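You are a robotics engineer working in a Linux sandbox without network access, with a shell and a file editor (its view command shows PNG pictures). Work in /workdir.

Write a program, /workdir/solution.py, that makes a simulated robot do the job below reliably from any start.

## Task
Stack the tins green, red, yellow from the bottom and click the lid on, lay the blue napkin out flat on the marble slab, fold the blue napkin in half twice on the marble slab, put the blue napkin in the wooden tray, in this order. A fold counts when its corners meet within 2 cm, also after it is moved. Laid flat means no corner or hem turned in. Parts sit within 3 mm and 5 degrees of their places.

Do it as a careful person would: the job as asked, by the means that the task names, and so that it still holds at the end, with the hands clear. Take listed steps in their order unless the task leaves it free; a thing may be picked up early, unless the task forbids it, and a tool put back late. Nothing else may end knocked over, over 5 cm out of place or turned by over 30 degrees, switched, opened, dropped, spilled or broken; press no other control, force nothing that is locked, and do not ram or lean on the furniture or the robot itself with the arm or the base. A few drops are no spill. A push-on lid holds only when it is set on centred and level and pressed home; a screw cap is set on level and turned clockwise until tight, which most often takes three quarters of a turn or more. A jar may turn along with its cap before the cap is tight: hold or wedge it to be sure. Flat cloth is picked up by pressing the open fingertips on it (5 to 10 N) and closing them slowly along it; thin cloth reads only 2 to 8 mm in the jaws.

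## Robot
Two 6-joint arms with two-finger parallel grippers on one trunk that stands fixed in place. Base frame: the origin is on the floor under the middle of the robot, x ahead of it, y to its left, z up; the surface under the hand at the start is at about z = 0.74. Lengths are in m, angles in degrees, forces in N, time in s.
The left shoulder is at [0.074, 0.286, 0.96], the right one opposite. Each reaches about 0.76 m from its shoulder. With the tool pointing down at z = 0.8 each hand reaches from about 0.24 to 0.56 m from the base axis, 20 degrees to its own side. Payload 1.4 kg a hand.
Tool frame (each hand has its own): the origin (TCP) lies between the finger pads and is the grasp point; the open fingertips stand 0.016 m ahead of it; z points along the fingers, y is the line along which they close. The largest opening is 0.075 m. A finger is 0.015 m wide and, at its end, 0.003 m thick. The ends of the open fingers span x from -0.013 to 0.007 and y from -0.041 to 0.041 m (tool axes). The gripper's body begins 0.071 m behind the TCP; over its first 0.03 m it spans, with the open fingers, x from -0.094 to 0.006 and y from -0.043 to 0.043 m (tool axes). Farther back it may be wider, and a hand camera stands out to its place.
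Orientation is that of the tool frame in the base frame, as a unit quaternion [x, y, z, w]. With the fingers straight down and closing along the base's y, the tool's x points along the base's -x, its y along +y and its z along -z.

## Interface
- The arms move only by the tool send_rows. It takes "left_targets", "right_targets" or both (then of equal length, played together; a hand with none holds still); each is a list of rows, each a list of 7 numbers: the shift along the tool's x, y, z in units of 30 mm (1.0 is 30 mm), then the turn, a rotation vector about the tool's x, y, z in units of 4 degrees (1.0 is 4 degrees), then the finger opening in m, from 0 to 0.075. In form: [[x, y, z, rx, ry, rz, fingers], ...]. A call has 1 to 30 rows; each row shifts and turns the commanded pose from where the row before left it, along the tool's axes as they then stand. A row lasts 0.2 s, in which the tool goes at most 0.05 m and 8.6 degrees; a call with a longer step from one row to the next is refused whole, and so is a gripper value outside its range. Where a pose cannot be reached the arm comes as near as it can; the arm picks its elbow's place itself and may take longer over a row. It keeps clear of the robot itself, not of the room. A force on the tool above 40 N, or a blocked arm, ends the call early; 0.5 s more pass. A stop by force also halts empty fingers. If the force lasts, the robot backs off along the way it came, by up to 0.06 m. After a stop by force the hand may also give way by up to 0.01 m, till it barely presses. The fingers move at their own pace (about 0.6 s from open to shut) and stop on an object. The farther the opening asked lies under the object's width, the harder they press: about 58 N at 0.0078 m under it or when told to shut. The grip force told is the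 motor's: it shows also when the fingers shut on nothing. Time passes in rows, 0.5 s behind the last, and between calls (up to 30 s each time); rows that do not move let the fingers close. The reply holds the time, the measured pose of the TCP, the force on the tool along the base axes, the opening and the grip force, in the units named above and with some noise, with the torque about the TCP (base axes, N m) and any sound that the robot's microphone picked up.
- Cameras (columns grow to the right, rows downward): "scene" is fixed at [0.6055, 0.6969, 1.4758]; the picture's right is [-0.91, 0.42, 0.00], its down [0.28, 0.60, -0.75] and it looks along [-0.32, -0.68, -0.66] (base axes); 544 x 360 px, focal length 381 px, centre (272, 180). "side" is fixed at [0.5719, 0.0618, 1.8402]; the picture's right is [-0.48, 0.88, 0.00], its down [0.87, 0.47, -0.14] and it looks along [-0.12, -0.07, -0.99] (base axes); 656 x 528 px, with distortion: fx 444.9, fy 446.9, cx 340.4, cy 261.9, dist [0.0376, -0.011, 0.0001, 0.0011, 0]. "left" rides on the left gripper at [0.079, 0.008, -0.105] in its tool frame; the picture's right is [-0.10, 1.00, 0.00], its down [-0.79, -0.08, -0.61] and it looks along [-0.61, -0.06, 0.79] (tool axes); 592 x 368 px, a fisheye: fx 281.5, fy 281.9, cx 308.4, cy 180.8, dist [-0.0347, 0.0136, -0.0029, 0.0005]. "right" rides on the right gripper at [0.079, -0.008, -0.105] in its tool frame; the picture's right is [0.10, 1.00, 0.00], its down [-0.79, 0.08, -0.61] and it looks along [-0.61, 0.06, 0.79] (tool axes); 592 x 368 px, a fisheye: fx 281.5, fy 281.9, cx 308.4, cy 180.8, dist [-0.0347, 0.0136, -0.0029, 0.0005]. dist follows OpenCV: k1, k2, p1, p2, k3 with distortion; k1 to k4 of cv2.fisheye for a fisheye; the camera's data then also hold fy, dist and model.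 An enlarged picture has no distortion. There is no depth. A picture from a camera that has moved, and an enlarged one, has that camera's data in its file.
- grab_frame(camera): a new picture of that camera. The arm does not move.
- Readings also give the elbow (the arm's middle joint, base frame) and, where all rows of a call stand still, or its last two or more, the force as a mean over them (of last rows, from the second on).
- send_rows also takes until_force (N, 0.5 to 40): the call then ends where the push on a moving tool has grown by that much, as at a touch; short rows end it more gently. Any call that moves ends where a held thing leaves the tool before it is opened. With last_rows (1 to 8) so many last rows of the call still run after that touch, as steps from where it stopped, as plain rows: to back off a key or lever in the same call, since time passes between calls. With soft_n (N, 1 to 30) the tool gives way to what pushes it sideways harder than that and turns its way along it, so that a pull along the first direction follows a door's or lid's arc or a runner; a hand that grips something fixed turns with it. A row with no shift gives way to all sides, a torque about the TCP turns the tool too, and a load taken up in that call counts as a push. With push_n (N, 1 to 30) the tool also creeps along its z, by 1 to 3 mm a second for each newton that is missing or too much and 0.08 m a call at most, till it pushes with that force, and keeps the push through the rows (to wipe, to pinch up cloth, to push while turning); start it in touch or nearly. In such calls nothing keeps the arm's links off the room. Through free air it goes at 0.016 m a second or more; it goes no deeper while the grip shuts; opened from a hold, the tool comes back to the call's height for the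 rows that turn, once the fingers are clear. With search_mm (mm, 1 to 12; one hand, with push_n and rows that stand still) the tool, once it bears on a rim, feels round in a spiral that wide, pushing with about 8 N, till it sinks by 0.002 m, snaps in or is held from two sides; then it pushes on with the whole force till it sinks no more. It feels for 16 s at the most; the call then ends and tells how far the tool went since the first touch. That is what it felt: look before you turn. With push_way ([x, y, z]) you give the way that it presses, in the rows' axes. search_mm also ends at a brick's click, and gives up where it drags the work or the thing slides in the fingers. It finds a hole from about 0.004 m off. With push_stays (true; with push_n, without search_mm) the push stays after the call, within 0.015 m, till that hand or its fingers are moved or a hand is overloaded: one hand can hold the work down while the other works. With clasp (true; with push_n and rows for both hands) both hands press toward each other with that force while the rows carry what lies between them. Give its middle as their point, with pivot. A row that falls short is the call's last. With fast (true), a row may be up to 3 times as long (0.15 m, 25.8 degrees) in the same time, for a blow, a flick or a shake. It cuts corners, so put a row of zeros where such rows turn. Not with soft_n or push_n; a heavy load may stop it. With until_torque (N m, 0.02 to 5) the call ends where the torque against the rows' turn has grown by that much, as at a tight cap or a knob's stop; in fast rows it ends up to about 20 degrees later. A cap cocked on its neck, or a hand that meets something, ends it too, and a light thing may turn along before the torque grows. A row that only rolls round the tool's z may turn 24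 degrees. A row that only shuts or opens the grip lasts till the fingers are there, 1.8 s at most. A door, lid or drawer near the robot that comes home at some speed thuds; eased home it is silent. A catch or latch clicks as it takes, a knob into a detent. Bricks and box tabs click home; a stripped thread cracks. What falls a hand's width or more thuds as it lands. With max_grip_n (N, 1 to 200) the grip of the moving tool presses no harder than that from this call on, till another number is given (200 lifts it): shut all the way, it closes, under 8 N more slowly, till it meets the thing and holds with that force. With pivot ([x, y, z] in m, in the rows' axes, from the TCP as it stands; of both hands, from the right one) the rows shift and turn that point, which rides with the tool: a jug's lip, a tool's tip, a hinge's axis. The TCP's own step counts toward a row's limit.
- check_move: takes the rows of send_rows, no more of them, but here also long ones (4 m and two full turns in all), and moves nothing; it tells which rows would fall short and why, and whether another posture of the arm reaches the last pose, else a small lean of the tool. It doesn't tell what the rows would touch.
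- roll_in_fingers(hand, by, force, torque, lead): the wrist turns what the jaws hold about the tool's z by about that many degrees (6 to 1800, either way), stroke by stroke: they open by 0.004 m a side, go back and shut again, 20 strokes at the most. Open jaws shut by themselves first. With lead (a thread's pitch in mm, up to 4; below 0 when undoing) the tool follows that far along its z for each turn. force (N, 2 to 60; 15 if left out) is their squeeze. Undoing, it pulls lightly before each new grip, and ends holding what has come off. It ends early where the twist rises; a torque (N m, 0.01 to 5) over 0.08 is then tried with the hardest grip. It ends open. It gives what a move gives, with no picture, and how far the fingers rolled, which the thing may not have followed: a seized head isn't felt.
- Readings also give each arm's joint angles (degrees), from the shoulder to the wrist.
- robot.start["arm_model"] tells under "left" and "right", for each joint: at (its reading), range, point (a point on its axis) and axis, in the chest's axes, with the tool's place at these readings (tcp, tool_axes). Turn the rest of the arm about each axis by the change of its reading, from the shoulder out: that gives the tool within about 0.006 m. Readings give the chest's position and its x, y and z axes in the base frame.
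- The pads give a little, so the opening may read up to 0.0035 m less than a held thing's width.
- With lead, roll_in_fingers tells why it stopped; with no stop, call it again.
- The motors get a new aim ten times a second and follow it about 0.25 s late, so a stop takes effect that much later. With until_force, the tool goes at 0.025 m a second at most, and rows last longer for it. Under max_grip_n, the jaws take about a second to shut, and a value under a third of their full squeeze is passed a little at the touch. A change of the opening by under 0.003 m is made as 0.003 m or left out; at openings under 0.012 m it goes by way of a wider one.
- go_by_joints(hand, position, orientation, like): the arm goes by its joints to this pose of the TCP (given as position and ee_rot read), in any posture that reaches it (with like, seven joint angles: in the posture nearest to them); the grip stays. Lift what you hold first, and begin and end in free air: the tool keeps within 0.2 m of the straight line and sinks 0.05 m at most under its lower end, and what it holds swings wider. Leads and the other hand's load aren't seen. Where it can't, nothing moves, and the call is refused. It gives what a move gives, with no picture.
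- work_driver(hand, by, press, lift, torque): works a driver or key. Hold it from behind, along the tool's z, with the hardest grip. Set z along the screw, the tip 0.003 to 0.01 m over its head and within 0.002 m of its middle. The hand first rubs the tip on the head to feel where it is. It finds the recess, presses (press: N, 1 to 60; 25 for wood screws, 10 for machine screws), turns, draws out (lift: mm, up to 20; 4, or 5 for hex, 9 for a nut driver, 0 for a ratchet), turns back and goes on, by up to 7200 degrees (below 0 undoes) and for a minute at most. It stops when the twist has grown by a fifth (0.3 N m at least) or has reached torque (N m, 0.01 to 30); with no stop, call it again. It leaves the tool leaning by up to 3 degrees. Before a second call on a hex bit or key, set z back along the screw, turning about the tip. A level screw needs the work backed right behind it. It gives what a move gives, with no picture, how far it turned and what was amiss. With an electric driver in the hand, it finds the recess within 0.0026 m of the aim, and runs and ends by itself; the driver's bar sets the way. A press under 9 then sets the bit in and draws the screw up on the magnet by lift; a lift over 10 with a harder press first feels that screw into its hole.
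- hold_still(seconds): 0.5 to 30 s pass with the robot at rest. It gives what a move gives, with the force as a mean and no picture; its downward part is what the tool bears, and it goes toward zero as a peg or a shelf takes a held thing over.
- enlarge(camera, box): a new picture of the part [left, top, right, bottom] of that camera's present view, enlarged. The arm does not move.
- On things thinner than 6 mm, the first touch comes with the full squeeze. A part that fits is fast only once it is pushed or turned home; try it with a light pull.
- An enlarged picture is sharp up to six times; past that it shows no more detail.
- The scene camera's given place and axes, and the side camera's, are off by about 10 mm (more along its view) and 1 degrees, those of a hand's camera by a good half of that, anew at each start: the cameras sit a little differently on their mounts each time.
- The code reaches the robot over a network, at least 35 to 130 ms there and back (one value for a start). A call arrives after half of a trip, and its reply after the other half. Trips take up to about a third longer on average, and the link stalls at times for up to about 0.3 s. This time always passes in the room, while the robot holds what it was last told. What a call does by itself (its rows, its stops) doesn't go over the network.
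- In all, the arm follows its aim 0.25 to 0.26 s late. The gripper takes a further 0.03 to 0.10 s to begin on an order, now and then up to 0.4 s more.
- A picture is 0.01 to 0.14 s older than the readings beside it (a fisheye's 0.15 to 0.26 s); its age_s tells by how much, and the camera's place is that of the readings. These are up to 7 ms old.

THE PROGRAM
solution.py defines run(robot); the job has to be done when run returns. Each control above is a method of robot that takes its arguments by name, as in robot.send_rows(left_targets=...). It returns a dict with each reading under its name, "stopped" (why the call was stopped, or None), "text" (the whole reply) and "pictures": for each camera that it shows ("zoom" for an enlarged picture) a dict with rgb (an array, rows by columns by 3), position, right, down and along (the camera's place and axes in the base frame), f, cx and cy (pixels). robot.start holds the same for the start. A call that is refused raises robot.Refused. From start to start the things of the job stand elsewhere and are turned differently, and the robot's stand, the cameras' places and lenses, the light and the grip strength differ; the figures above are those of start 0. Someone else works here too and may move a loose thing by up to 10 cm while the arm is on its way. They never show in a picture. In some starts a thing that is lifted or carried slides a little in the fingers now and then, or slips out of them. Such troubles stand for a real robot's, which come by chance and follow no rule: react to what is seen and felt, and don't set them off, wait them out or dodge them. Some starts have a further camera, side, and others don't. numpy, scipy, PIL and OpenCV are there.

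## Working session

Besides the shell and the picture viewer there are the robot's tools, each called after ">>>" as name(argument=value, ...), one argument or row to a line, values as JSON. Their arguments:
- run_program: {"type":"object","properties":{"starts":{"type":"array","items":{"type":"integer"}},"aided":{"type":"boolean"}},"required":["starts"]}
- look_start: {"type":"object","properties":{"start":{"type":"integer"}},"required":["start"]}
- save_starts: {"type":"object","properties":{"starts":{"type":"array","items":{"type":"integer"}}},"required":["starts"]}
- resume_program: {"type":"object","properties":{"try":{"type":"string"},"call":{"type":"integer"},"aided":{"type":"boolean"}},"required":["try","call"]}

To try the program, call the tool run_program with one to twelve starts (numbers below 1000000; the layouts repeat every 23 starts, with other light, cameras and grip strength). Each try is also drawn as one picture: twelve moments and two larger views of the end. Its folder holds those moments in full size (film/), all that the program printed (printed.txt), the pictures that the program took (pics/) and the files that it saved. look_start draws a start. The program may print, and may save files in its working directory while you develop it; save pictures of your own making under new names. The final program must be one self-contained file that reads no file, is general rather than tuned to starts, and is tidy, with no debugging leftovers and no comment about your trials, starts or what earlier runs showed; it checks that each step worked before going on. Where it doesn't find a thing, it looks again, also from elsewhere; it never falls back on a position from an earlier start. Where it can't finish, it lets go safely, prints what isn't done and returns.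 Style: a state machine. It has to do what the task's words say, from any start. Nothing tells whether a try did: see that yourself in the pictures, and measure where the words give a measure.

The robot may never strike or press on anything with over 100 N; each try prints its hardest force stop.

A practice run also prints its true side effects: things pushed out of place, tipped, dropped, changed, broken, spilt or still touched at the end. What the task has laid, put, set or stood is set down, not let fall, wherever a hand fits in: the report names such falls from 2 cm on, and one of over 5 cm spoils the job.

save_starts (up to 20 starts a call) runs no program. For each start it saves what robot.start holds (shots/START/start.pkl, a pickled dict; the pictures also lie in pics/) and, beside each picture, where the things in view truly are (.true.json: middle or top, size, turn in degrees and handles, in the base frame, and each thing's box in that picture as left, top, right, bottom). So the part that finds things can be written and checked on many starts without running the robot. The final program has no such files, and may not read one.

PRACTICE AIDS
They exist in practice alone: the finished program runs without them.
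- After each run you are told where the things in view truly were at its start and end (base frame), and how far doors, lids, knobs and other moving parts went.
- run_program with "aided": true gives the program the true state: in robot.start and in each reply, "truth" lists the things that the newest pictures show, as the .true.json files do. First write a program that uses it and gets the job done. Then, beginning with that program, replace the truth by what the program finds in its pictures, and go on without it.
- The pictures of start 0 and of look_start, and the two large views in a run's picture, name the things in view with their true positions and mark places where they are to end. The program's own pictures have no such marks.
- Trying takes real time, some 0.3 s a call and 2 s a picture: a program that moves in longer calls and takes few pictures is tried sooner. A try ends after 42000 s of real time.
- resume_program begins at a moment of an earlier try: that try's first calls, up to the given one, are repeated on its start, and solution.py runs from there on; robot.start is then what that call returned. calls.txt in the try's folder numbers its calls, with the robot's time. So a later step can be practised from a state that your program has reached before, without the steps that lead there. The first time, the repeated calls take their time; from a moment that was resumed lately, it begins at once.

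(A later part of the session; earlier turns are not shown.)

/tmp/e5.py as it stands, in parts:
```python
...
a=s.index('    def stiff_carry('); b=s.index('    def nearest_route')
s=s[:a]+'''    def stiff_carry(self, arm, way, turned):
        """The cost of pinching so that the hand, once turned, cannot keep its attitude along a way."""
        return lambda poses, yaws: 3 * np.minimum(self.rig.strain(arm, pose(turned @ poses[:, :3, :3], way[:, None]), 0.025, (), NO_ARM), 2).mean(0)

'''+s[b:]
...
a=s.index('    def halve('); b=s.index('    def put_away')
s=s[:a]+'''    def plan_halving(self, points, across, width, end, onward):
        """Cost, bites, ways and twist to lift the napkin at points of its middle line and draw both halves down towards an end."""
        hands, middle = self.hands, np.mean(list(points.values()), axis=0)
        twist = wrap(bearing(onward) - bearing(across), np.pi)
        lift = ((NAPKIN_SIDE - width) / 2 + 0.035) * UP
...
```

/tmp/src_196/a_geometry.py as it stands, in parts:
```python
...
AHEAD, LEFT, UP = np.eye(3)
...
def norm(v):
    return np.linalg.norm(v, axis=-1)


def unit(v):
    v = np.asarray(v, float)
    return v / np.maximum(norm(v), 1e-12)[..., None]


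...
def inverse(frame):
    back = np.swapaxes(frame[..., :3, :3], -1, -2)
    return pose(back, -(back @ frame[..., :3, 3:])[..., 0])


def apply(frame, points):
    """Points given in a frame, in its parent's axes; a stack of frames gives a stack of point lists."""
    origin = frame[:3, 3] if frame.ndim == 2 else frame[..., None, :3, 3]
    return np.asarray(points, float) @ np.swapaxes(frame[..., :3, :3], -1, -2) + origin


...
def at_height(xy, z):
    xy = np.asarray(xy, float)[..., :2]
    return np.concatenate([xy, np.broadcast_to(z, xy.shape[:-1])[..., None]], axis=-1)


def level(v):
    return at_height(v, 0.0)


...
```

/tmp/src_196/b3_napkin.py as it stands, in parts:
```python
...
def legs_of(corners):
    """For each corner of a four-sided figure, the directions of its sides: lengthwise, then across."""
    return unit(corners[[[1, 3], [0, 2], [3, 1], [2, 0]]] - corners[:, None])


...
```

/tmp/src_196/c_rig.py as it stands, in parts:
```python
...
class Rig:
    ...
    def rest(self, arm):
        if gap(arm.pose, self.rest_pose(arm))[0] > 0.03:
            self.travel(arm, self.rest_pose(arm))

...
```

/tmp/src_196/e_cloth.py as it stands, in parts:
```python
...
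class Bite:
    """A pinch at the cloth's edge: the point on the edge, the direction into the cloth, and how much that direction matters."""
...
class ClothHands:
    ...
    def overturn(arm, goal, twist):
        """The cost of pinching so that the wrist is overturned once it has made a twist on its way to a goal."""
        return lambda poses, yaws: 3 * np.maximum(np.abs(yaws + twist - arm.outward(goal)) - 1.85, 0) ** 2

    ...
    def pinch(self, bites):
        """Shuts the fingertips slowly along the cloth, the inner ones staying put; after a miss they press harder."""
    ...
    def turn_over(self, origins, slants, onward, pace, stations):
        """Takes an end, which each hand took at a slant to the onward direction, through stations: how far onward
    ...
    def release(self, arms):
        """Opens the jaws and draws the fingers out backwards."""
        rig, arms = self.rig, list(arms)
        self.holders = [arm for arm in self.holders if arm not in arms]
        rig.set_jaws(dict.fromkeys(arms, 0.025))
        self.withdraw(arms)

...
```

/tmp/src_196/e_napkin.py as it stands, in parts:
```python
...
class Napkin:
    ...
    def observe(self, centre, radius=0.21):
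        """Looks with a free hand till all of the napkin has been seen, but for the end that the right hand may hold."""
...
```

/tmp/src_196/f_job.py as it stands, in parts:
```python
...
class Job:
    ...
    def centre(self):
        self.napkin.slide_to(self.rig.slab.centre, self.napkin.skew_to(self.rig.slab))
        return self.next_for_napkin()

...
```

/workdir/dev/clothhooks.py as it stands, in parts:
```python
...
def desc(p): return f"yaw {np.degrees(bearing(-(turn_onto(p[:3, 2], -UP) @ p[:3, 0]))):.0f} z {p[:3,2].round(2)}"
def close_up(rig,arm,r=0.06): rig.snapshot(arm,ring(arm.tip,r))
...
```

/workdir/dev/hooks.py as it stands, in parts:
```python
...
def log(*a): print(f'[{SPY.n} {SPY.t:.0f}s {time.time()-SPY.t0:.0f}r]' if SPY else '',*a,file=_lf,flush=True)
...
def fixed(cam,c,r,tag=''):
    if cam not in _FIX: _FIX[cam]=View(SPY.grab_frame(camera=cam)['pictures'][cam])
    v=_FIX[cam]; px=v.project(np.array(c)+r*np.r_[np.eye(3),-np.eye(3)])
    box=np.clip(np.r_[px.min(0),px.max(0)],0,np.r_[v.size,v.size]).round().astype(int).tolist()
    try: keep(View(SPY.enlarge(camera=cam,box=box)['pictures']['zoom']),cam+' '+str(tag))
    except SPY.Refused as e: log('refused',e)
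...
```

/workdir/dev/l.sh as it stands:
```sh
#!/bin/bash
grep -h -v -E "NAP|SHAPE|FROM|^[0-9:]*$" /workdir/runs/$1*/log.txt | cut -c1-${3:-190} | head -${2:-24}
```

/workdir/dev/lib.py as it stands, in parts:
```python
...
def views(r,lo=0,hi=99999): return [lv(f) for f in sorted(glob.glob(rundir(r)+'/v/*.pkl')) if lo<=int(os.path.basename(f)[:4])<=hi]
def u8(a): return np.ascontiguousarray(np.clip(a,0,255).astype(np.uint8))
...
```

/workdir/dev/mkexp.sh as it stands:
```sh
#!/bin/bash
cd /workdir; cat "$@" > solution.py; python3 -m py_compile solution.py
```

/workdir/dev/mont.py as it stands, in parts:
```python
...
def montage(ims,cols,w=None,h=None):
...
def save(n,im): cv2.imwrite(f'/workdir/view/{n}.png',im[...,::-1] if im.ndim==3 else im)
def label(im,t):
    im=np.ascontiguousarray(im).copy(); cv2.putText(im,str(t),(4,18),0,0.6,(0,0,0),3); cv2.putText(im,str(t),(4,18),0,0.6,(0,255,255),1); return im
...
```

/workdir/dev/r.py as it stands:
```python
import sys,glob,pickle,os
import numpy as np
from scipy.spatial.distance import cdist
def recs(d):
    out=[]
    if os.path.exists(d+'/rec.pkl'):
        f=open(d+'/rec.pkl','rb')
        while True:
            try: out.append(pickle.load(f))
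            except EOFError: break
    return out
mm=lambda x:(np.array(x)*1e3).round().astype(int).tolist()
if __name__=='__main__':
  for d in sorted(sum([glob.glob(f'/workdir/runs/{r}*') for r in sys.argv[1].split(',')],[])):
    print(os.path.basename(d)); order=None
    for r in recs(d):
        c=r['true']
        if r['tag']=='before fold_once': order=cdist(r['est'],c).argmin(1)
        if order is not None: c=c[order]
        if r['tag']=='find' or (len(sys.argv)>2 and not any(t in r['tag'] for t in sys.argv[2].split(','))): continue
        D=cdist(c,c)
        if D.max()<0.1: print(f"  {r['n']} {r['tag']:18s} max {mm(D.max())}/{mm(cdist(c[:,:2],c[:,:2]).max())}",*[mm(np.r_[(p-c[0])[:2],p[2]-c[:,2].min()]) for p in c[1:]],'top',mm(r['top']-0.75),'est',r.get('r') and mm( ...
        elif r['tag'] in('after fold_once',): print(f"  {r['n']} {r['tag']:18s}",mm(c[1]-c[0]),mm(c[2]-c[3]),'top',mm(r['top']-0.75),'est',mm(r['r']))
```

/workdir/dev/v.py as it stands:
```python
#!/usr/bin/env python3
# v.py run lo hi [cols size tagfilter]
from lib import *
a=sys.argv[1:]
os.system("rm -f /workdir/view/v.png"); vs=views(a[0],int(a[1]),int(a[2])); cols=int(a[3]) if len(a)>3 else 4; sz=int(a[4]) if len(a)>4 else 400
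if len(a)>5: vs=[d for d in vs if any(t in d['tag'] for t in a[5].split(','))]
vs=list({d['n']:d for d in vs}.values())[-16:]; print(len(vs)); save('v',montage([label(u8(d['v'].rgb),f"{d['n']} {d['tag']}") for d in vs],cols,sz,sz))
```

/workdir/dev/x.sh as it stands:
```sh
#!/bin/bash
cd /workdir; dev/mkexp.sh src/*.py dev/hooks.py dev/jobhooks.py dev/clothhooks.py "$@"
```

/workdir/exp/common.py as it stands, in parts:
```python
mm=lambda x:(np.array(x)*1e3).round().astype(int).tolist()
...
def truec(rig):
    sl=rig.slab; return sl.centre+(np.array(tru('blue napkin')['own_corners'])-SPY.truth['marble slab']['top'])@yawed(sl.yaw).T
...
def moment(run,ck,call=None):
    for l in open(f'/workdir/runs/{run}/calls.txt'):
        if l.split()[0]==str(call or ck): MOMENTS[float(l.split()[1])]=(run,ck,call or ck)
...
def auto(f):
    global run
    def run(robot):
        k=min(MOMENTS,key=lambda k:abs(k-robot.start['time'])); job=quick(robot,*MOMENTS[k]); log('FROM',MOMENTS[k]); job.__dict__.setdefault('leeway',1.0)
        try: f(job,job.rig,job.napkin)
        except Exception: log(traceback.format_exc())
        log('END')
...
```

```bash
cd /workdir/runs; sed -n '/def fold(/,/def line_up/p' /tmp/src_138/e_napkin.py | cut -c1-170 | head -60; cd ../dev; grep -h "SPREAD fold_once" ../runs/1[0-3]*/log.txt | cut -d']' -f2 | cut -c18- | tr '\n' ' ' | tr -d , | cut -c1-1500
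```

```text
    def fold(self, bites, routes, layers):
        """Takes a hem of so many layers over and lays it down."""
        hands = self.hands
        hands.pinch(bites, layers)
        self.rig.follow(routes, 0.04 / layers)
        hands.check_hold(routes)
        hands.lay_hem({arm: route[-1] for arm, route in routes.items()}, next(iter(bites.values())).inward)

    def find_corner(self, swatch, index):
        """Looks down on one of the outline's corners; returns where the top layer has the corner that a swatch shows."""
        rig, corners = self.rig, self.cloth.corners
        guess, legs = corners[index] + 0.006 * UP, legs_of(corners)[index]
        arm = rig.nearer(guess)
        rig.rest(rig.other(arm))
        view = rig.go_look(arm, disc(guess + 0.02 * legs.sum(0), 0.08))
        found, fit = swatch.find([view], guess + 0.005 * legs.sum(0), legs, 15, 0)
        return at_height(found if fit > 0.5 else guess, corners[index, 2])

    def top_corners(self):
        """The far right and far left corner of the doubled napkin's upper layer."""
        return np.array([self.find_corner(self.swatches[0], 1), self.find_corner(self.swatches[3], 2)])

    def fold_once(self):
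        """Lays the near hem on the far one; returns by how much the corners miss each other."""
        corners = self.cloth.corners
        legs = legs_of(corners)
        self.swatches = [Swatch(self.cloth.views, *corner) for corner in zip(corners, legs)]
        self.fold(*self.plan_first_fold(corners)[1:], 1)
        self.observe(corners[1:3].mean(0) - 0.07 * AHEAD, 0.2)
        self.offsets = corners[1:3] + 0.006 * legs[1:3, 0] - self.top_corners()
        return norm(self.offsets).max()

    def fold_twice(self):
        """Lays the left end on the right one; returns by how much the top corner misses the others."""
        corners = self.cloth.corners
        beneath, (aside, back) = corners[1], legs_of(corners)[1]
        for arm in self.rig.arms:
            self.rig.rest(arm)
        _, bites, routes = self.plan_second_fold(corners)
        self.fold(bites, routes, 2)
        self.hands.smooth(*bites, beneath + 0.005 * back + 0.016 * aside, -back, 0.012)
        self.observe(beneath + 0.07 * (aside + back), 0.13)
        return norm(self.find_corner(self.swatches[2], 1) - beneath)

    def put_away(self):
        """Pinches the packet across its last fold and draws it over the rim, that fold first."""
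        rig, tray = self.rig, self.rig.tray
        arm, corners = rig.nearer(tray.centre), self.cloth.corners
        onward = max(tray.outward(np.arange(4)), key=lambda out: out @ (tray.centre - rig.slab.centre))
        edge = max((corners + np.roll(corners, 1, 0)) / 2, key=lambda middle: middle @ onward)
        spoke = edge - corners.mean(0)
        twist = wrap(bearing(onward) - bearing(spoke))
        end = at_height(tray.centre + (norm(spoke) - 0.008) * onward, rig.table + TRAY_FLOOR + 0.01)
        way = end + np.array([[-0.26, 0.025], [-0.2, 0.045], [-0.14, 0.055], [-0.09, 0.05], [-0.045, 0.035], [0, 0]]) @ [onward, UP]
        way = way[(way - edge) @ onward >= min((end - edge) @ onward, 0)]
        bite = Bite(edge, -unit(spoke), 20.0, 0.022 + 0.003 * (self.hands.misses % 3), np.radians(8),
                    self.hands.stiff_carry(arm, way, yawed(twist)))
        rig.rest(rig.other(arm))
        self.hands.pinch({arm: bite})
        self.hands.carry({arm: [arm.tip + 0.02 * UP + 0.01 * onward, *way]}, twist, 0.0, 0.015)
 [9 14  [24 10  [13 17  [25 14  [18 11  [15 32  [11 21  [19 22  [10 24  [28 13  [31 10  [28 13  [25 13  [14 14  [17 9  [11 14  [20 21  [16 18  [22 15  [16 20  [12 29  [14 3  [24 11  [18 8  [19 5  [21 9  [26 5  [20 4  [18 14  [45 10  [44 12  [24 18  [14 18  [21 12  [20 10  [17 11  [15 44  [14 18  [24 15  [10 7  [12 17  [24 23 
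```

```bash
cd /workdir && cat > exp/k.py <<'EOF'
moment('099_start15',295)
def fold(n,a,dip,z=0.01,back=0.008):
    self=n; rig, hands, slab = self.rig, self.hands, self.rig.slab
    corners=at_height(n.cloth.corners,slab.centre[2]); L=legs_of(corners); near=corners[0]
    goal = np.r_[max(0.46, slab.centre[0]), slab.centre[1] - 0.155, slab.centre[2]]
    idx={rig.right:0,rig.left:3}; slants={rig.right:0.8,rig.left:-0.8}
    hands.pinch({arm:Bite(corners[i],unit(L[i].sum(0)),20.0,a[arm.name],np.radians(dip),hands.overturn(arm,goal+corners[i]-near,-slants[arm])) for arm,i in idx.items()})
    for arm in rig.arms: close_up(rig,arm,0.05); log('NOTE in hand',arm.name, mm(sorted(apply(inverse(arm.pose), truec(rig)), key=norm)[0]), arm.opening, mm(arm.tip - corners[idx[arm]]))
    holds = {arm: level(arm.tip - near) @ np.linalg.pinv(L[0]) for arm in rig.arms}
    hands.turn_over({arm: goal + [0, hold[1], 0] for arm, hold in holds.items()}, slants, AHEAD, 0.025,
                    [[-0.18, 0.04, 50], [-0.19, 0.09, 60], [-0.19, 0.13, 70], [-0.19, 0.175, 80],
                     [-0.15, 0.17, 90], [-0.115, 0.15, 100], [-0.09, 0.125, 110], [-0.07, 0.1, 115]])
    fixed('scene', goal + [-0.1, 0.15, 0.05], 0.17, 'hang')
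    c=truec(rig); c=c[np.argsort(c[:,2])[:2]]; c=at_height(c[np.argsort(c[:,1])],slab.centre[2]); corner=c[0]; legs=unit([np.cross(UP,c[1]-c[0]),c[1]-c[0]])
    log('NOTE lower',mm(c-goal))
    hands.turn_over({arm: corner + hold @ legs for arm, hold in holds.items()}, slants, -legs[0], 0.015,
                    [[-0.06, 0.08, 120], [-0.04, 0.05, 120], [-0.014-back, 0.028, 120], [-back, z, 120]])
    for arm,p in zip((rig.right,rig.left),c): close_up(rig,arm,0.05); log('NOTE down',mm(sorted(truec(rig)-p,key=norm)[:2]),'tip',mm(arm.tip-p),desc(arm.pose))
    hands.release(rig.arms)
    for arm in rig.arms: rig.rest(arm)
    fixed('scene', goal + [-0.07, 0.15, 0.0], 0.14, 'end')
    for p in c: log('NOTE end',mm(sorted(truec(rig)-p,key=norm)[:2]))
def f(job,rig,n): n.observe(rig.slab.centre,0.23); fold(n,dict(left=0.02,right=0.027),3)
auto(f)
EOF
dev/x.sh exp/common.py exp/k.py
```

```text
(no output)
```

>>> resume_program(
  try="099_start15",
  call=295,
  aided=true,
)

```text
start 15: the program ran to its end; ended at 429 s after 20 calls; force stops 0; side effects: none; picture: runs/197_start15/film.png
truly, at the start (base frame, m): green tiffin tin middle [0.295, 0.54, 0.763], turned -90.0 degrees; red tiffin tin middle [0.307, 0.056, 0.763], turned -113.0 degrees; yellow tiffin tin middle [0.277, 0.66, 0.763], turned 119.0 degrees; tiffin lid middle [0.272, -0.083, 0.754], turned 131.0 degrees; blue napkin middle [0.556, 0.024, 0.76], its own corners [[0.559, 0.053, 0.741], [0.631, -0.002, 0.742], [0.59, 0.061, 0.778], [0.464, 0.024, 0.741]], 21% lying open; marble slab top [0.41, 0.29, 0.75], turned -90.0 degrees; lunch tray top [0.468, 0.6, 0.745], turned -89.0 degrees; wooden tray middle [0.468, 0.6, 0.751], turned -89.0 degrees
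truly, at the end (base frame, m): green tiffin tin middle [0.295, 0.54, 0.763], turned -90.0 degrees; red tiffin tin middle [0.295, 0.541, 0.803], turned -43.0 degrees; yellow tiffin tin middle [0.295, 0.542, 0.843], turned 121.0 degrees; tiffin lid middle [0.295, 0.542, 0.874], turned -148.0 degrees; blue napkin middle [0.404, 0.29, 0.751], its own corners [[0.244, 0.436, 0.751], [0.554, 0.45, 0.751], [0.568, 0.149, 0.751], [0.263, 0.126, 0.751]], 96% lying open; marble slab top [0.41, 0.29, 0.75], turned -90.0 degrees; lunch tray top [0.468, 0.6, 0.745], turned -89.0 degrees; wooden tray middle [0.468, 0.6, 0.751], turned -89.0 degrees
```

```bash
cd /workdir && dev/l.sh 197 40 200; cd dev; python3 v.py 197 300 550 6 266
```

```text
[301 405s 6r]   seen f 2 share 1.02 hem [0.317] open 0.96
[309 420s 17r]   REPLY send_rows None ["left hand out of reach, approached as far as the arm can: row 3 (row 3: the arm would meet the robot's body; short by 0.004 m and 1.0 degrees)"] [-36.0, 5.3, 0.
[313 424s 30r]   release at [0.0, 0.0]
[315 429s 38r]   drawn [('right', 24.8, [21, 11, 75], 'yaw 125 z [-0.17  0.38 -0.91]'), ('left', 24.8, [9, -21, 76], 'yaw 71 z [ 0.2   0.33 -0.92]')]
[315 429s 38r] Traceback (most recent call last):
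  File "solution.py", line 2411, in run
    try: f(job,job.rig,job.napkin)
         ~^^^^^^^^^^^^^^^^^^^^^^^^
  File "solution.py", line 2463, in f
    def f(job,rig,n): n.observe(rig.slab.centre,0.23); fold(n,dict(left=0.02,right=0.027),3)
                                                       ~~~~^^^^^^^^^^^^^^^^^^^^^^^^^^^^^^^^^
  File "solution.py", line 2447, in fold
    hands.pinch({arm:Bite(corners[i],unit(L[i].sum(0)),20.0,a[arm.name],np.radians(dip),hands.overturn(arm,goal+corners[i]-near,-slants[arm])) for arm,i in idx.items()})
    ~~~~~~~~~~~^^^^^^^^^^^^^^^^^^^^^^^^^^^^^^^^^^^^^^^^^^^^^^^^^^^^^^^^^^^^^^^^^^^^^^^^^^^^^^^^^^^^^^^^^^^^^^^^^^^^^^^^^^^^^^^^^^^^^^^^^^^^^^^^^^^^^^^^^^^^^^^^^^^^^^^^^^
  File "solution.py", line 2273, in g
    r=f(self,*a,**k); after(self,r,*a,**k); return r
  File "solution.py", line 2351, in _pn
    try: _pinch(h,bites,*a)
         ~~~~~~^^^^^^^^^^^^
  File "solution.py", line 1600, in pinch
    raise Setback("the cloth did not come up between the fingers")
<run_path>.Setback: the cloth did not come up between the fingers
[315 429s 38r] END
1
```

View /workdir/view/v.png

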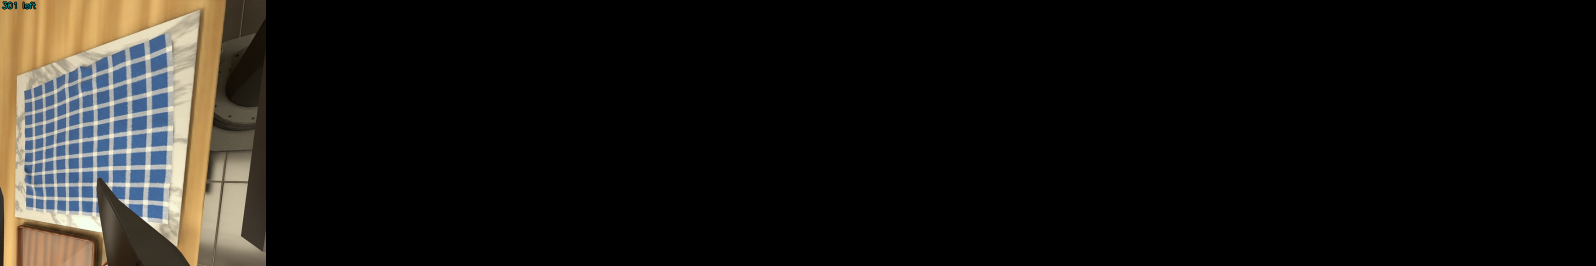

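```bash
cd /workdir && sed -i 's/fold(n,dict(left=0.02,right=0.027),3)/n.slide_to(rig.slab.centre+[0.04,-0.02,0],n.skew_to(rig.slab)); checkpoint(job); log("CK"); fold(n,dict(left=0.033,right=0.033),3)/' exp/k.py; dev/x.sh exp/common.py exp/k.py
```

```text
(no output)
```

>>> resume_program(
  try="099_start15",
  call=295,
  aided=true,
)

```text
start 15: the program ran to its end; ended at 468 s after 45 calls; force stops 0; side effects: none; picture: runs/198_start15/film.png
truly, at the start (base frame, m): green tiffin tin middle [0.295, 0.54, 0.763], turned -90.0 degrees; red tiffin tin middle [0.307, 0.056, 0.763], turned -113.0 degrees; yellow tiffin tin middle [0.277, 0.66, 0.763], turned 119.0 degrees; tiffin lid middle [0.272, -0.083, 0.754], turned 131.0 degrees; blue napkin middle [0.556, 0.024, 0.76], its own corners [[0.559, 0.053, 0.741], [0.631, -0.002, 0.742], [0.59, 0.061, 0.778], [0.464, 0.024, 0.741]], 21% lying open; marble slab top [0.41, 0.29, 0.75], turned -90.0 degrees; lunch tray top [0.468, 0.6, 0.745], turned -89.0 degrees; wooden tray middle [0.468, 0.6, 0.751], turned -89.0 degrees
truly, at the end (base frame, m): green tiffin tin middle [0.295, 0.54, 0.763], turned -90.0 degrees; red tiffin tin middle [0.295, 0.541, 0.803], turned -43.0 degrees; yellow tiffin tin middle [0.295, 0.542, 0.843], turned 121.0 degrees; tiffin lid middle [0.295, 0.542, 0.874], turned -148.0 degrees; blue napkin middle [0.389, 0.293, 0.753], its own corners [[0.403, 0.443, 0.759], [0.471, 0.437, 0.751], [0.456, 0.139, 0.751], [0.421, 0.191, 0.774]], 45% lying open; marble slab top [0.41, 0.29, 0.75], turned -90.0 degrees; lunch tray top [0.468, 0.6, 0.745], turned -89.0 degrees; wooden tray middle [0.468, 0.6, 0.751], turned -89.0 degrees
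```

```bash
cd /workdir && dev/l.sh 198 18 200; cd dev; python3 v.py 198 305 550 6 266
```

```text
[301 409s 9r]   seen f 2 share 1.02 hem [0.317] open 0.96
[313 424s 28r]   seen slide_to 1 share 1.03 hem [0.313] open 0.95
[313 424s 28r] CK
[323 443s 48r]   drawn [('right', 1.8, [16, 16, 0], 'yaw 135 z [ 0.04  0.04 -1.  ]'), ('left', 1.4, [22, -13, 8], 'yaw 54 z [ 0.41  0.44 -0.8 ]')]
[325 444s 51r] NOTE in hand left [11, 2, 1] 0.0014 [30, -21, 8]
[327 445s 54r] NOTE in hand right [-4, 3, -1] 0.0018 [24, 24, 0]
[330 451s 72r] NOTE lower [[-3, 6, 0], [3, 307, 0]]
[333 455s 85r] NOTE down [[0, -1, 1], [-40, 28, 14]] tip [-36, 27, 15] yaw 76 z [-0.14  0.66 -0.74]
[335 456s 90r] NOTE down [[9, -6, 1], [-40, -14, 19]] tip [-38, -8, 20] yaw 89 z [-0.07 -0.5  -0.86]
[335 456s 90r]   release at [1.8, 1.8]
[340 468s 107r] NOTE end [[0, -2, 1], [-35, 50, 24]]
[340 468s 107r] NOTE end [[8, -5, 1], [-60, 1, 9]]
[340 468s 107r] END
7
```

View /workdir/view/v.png

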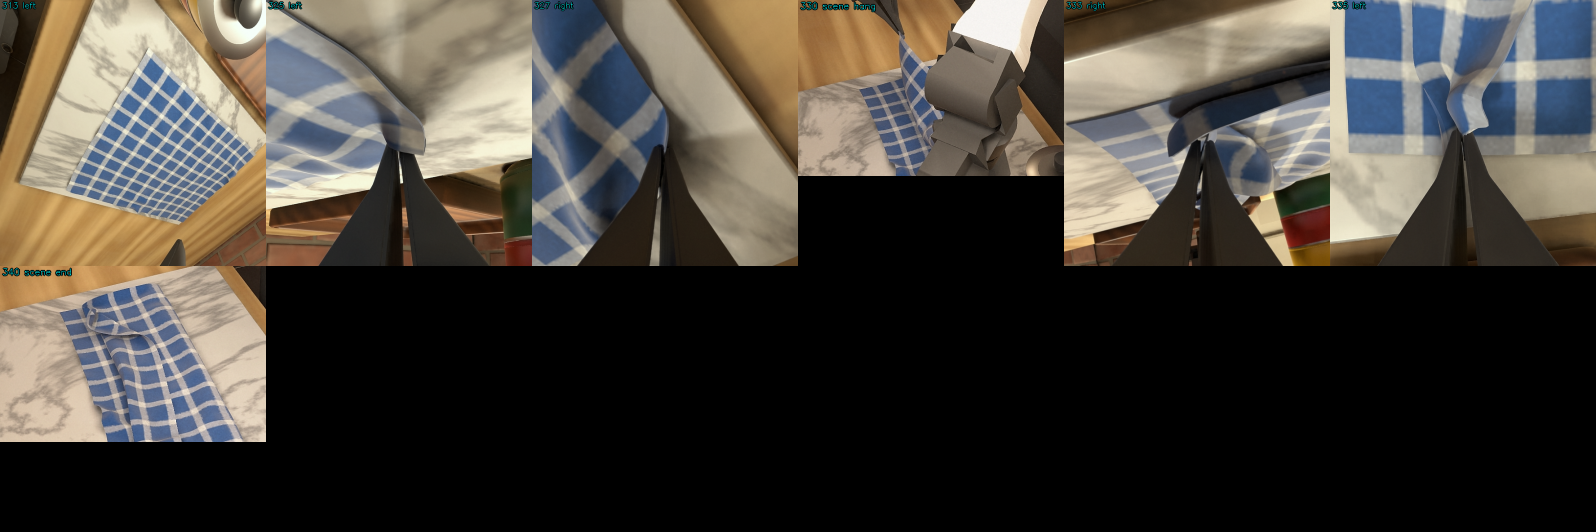

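```bash
cd /workdir/dev; cat > /tmp/t.py <<'EOF'
from r import *
for d in sorted(glob.glob('/workdir/runs/155*')):
    for r in recs(d):
        c=r['true']
        if r['tag']=='before fold_once':
            b=c[cdist(r['est'],c).argmin(1)]; N=lambda v:np.linalg.norm(v,axis=-1)
            print(d[-2:],r['n'],mm(N(np.roll(b,-1,0)-b)),mm(N(b[:2]-b[2:])),end=' | ')
EOF
cp /tmp/t.py t_tmp.py; python3 t_tmp.py | tr -d ,; cat > t_tmp.py <<'EOF'
from lib import *
ims=[]
for s,n in ((46,505),(50,338),(53,403),(64,496)):
    run=f'155_start{s}'; vs=views(run,n-8,n); ims.append(label(u8(vs[-1]['v'].rgb),f'{s} {n}'))
    vs=[d for d in views(run,n+1,n+38) if 'scene' in d['tag']]; ims+=[u8(vs[0]['v'].rgb),u8(vs[2]['v'].rgb)]
save('v',montage([cv2.resize(i,None,fx=min(520/i.shape[1],400/i.shape[0]),fy=min(520/i.shape[1],400/i.shape[0]),interpolation=cv2.INTER_AREA) for i in ims],3,520,400))
EOF
python3 t_tmp.py
```

```text
46 441 [308 303 302 313] [429 438] | 46 505 [308 306 300 314] [429 440] | 46 964 [310 302 302 304] [420 442] | 48 362 [313 310 306 305] [434 439] | 48 480 [309 312 308 307] [437 436] | 48 696 [291 309 297 298] [435 409] | 48 820 [286 302 302 303] [407 435] | 50 338 [305 312 302 309] [424 445] | 50 550 [301 299 303 304] [421 433] | 50 684 [307 306 299 299] [434 422] | 50 730 [303 304 298 303] [435 420] | 53 403 [299 307 297 307] [417 439] | 53 700 [277 290 284 308] [401 419] | 55 426 [310 309 309 303] [440 431] | 55 556 [307 307 310 314] [435 440] | 55 848 [298 299 302 308] [439 413] | 56 397 [303 307 303 307] [432 431] | 56 590 [301 305 297 308] [424 432] | 56 735 [296 307 301 317] [433 431] | 56 994 [299 298 297 310] [420 432] | 57 336 [310 297 311 306] [438 427] | 57 625 [303 301 304 287] [412 433] | 57 907 [305 301 300 300] [413 439] | 59 363 [313 317 311 311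] [441 444] | 59 725 [306 299 302 297] [430 421] | 64 496 [304 308 309 305] [438 429] | 64 878 [302 295 293 311] [406 442] | 
```

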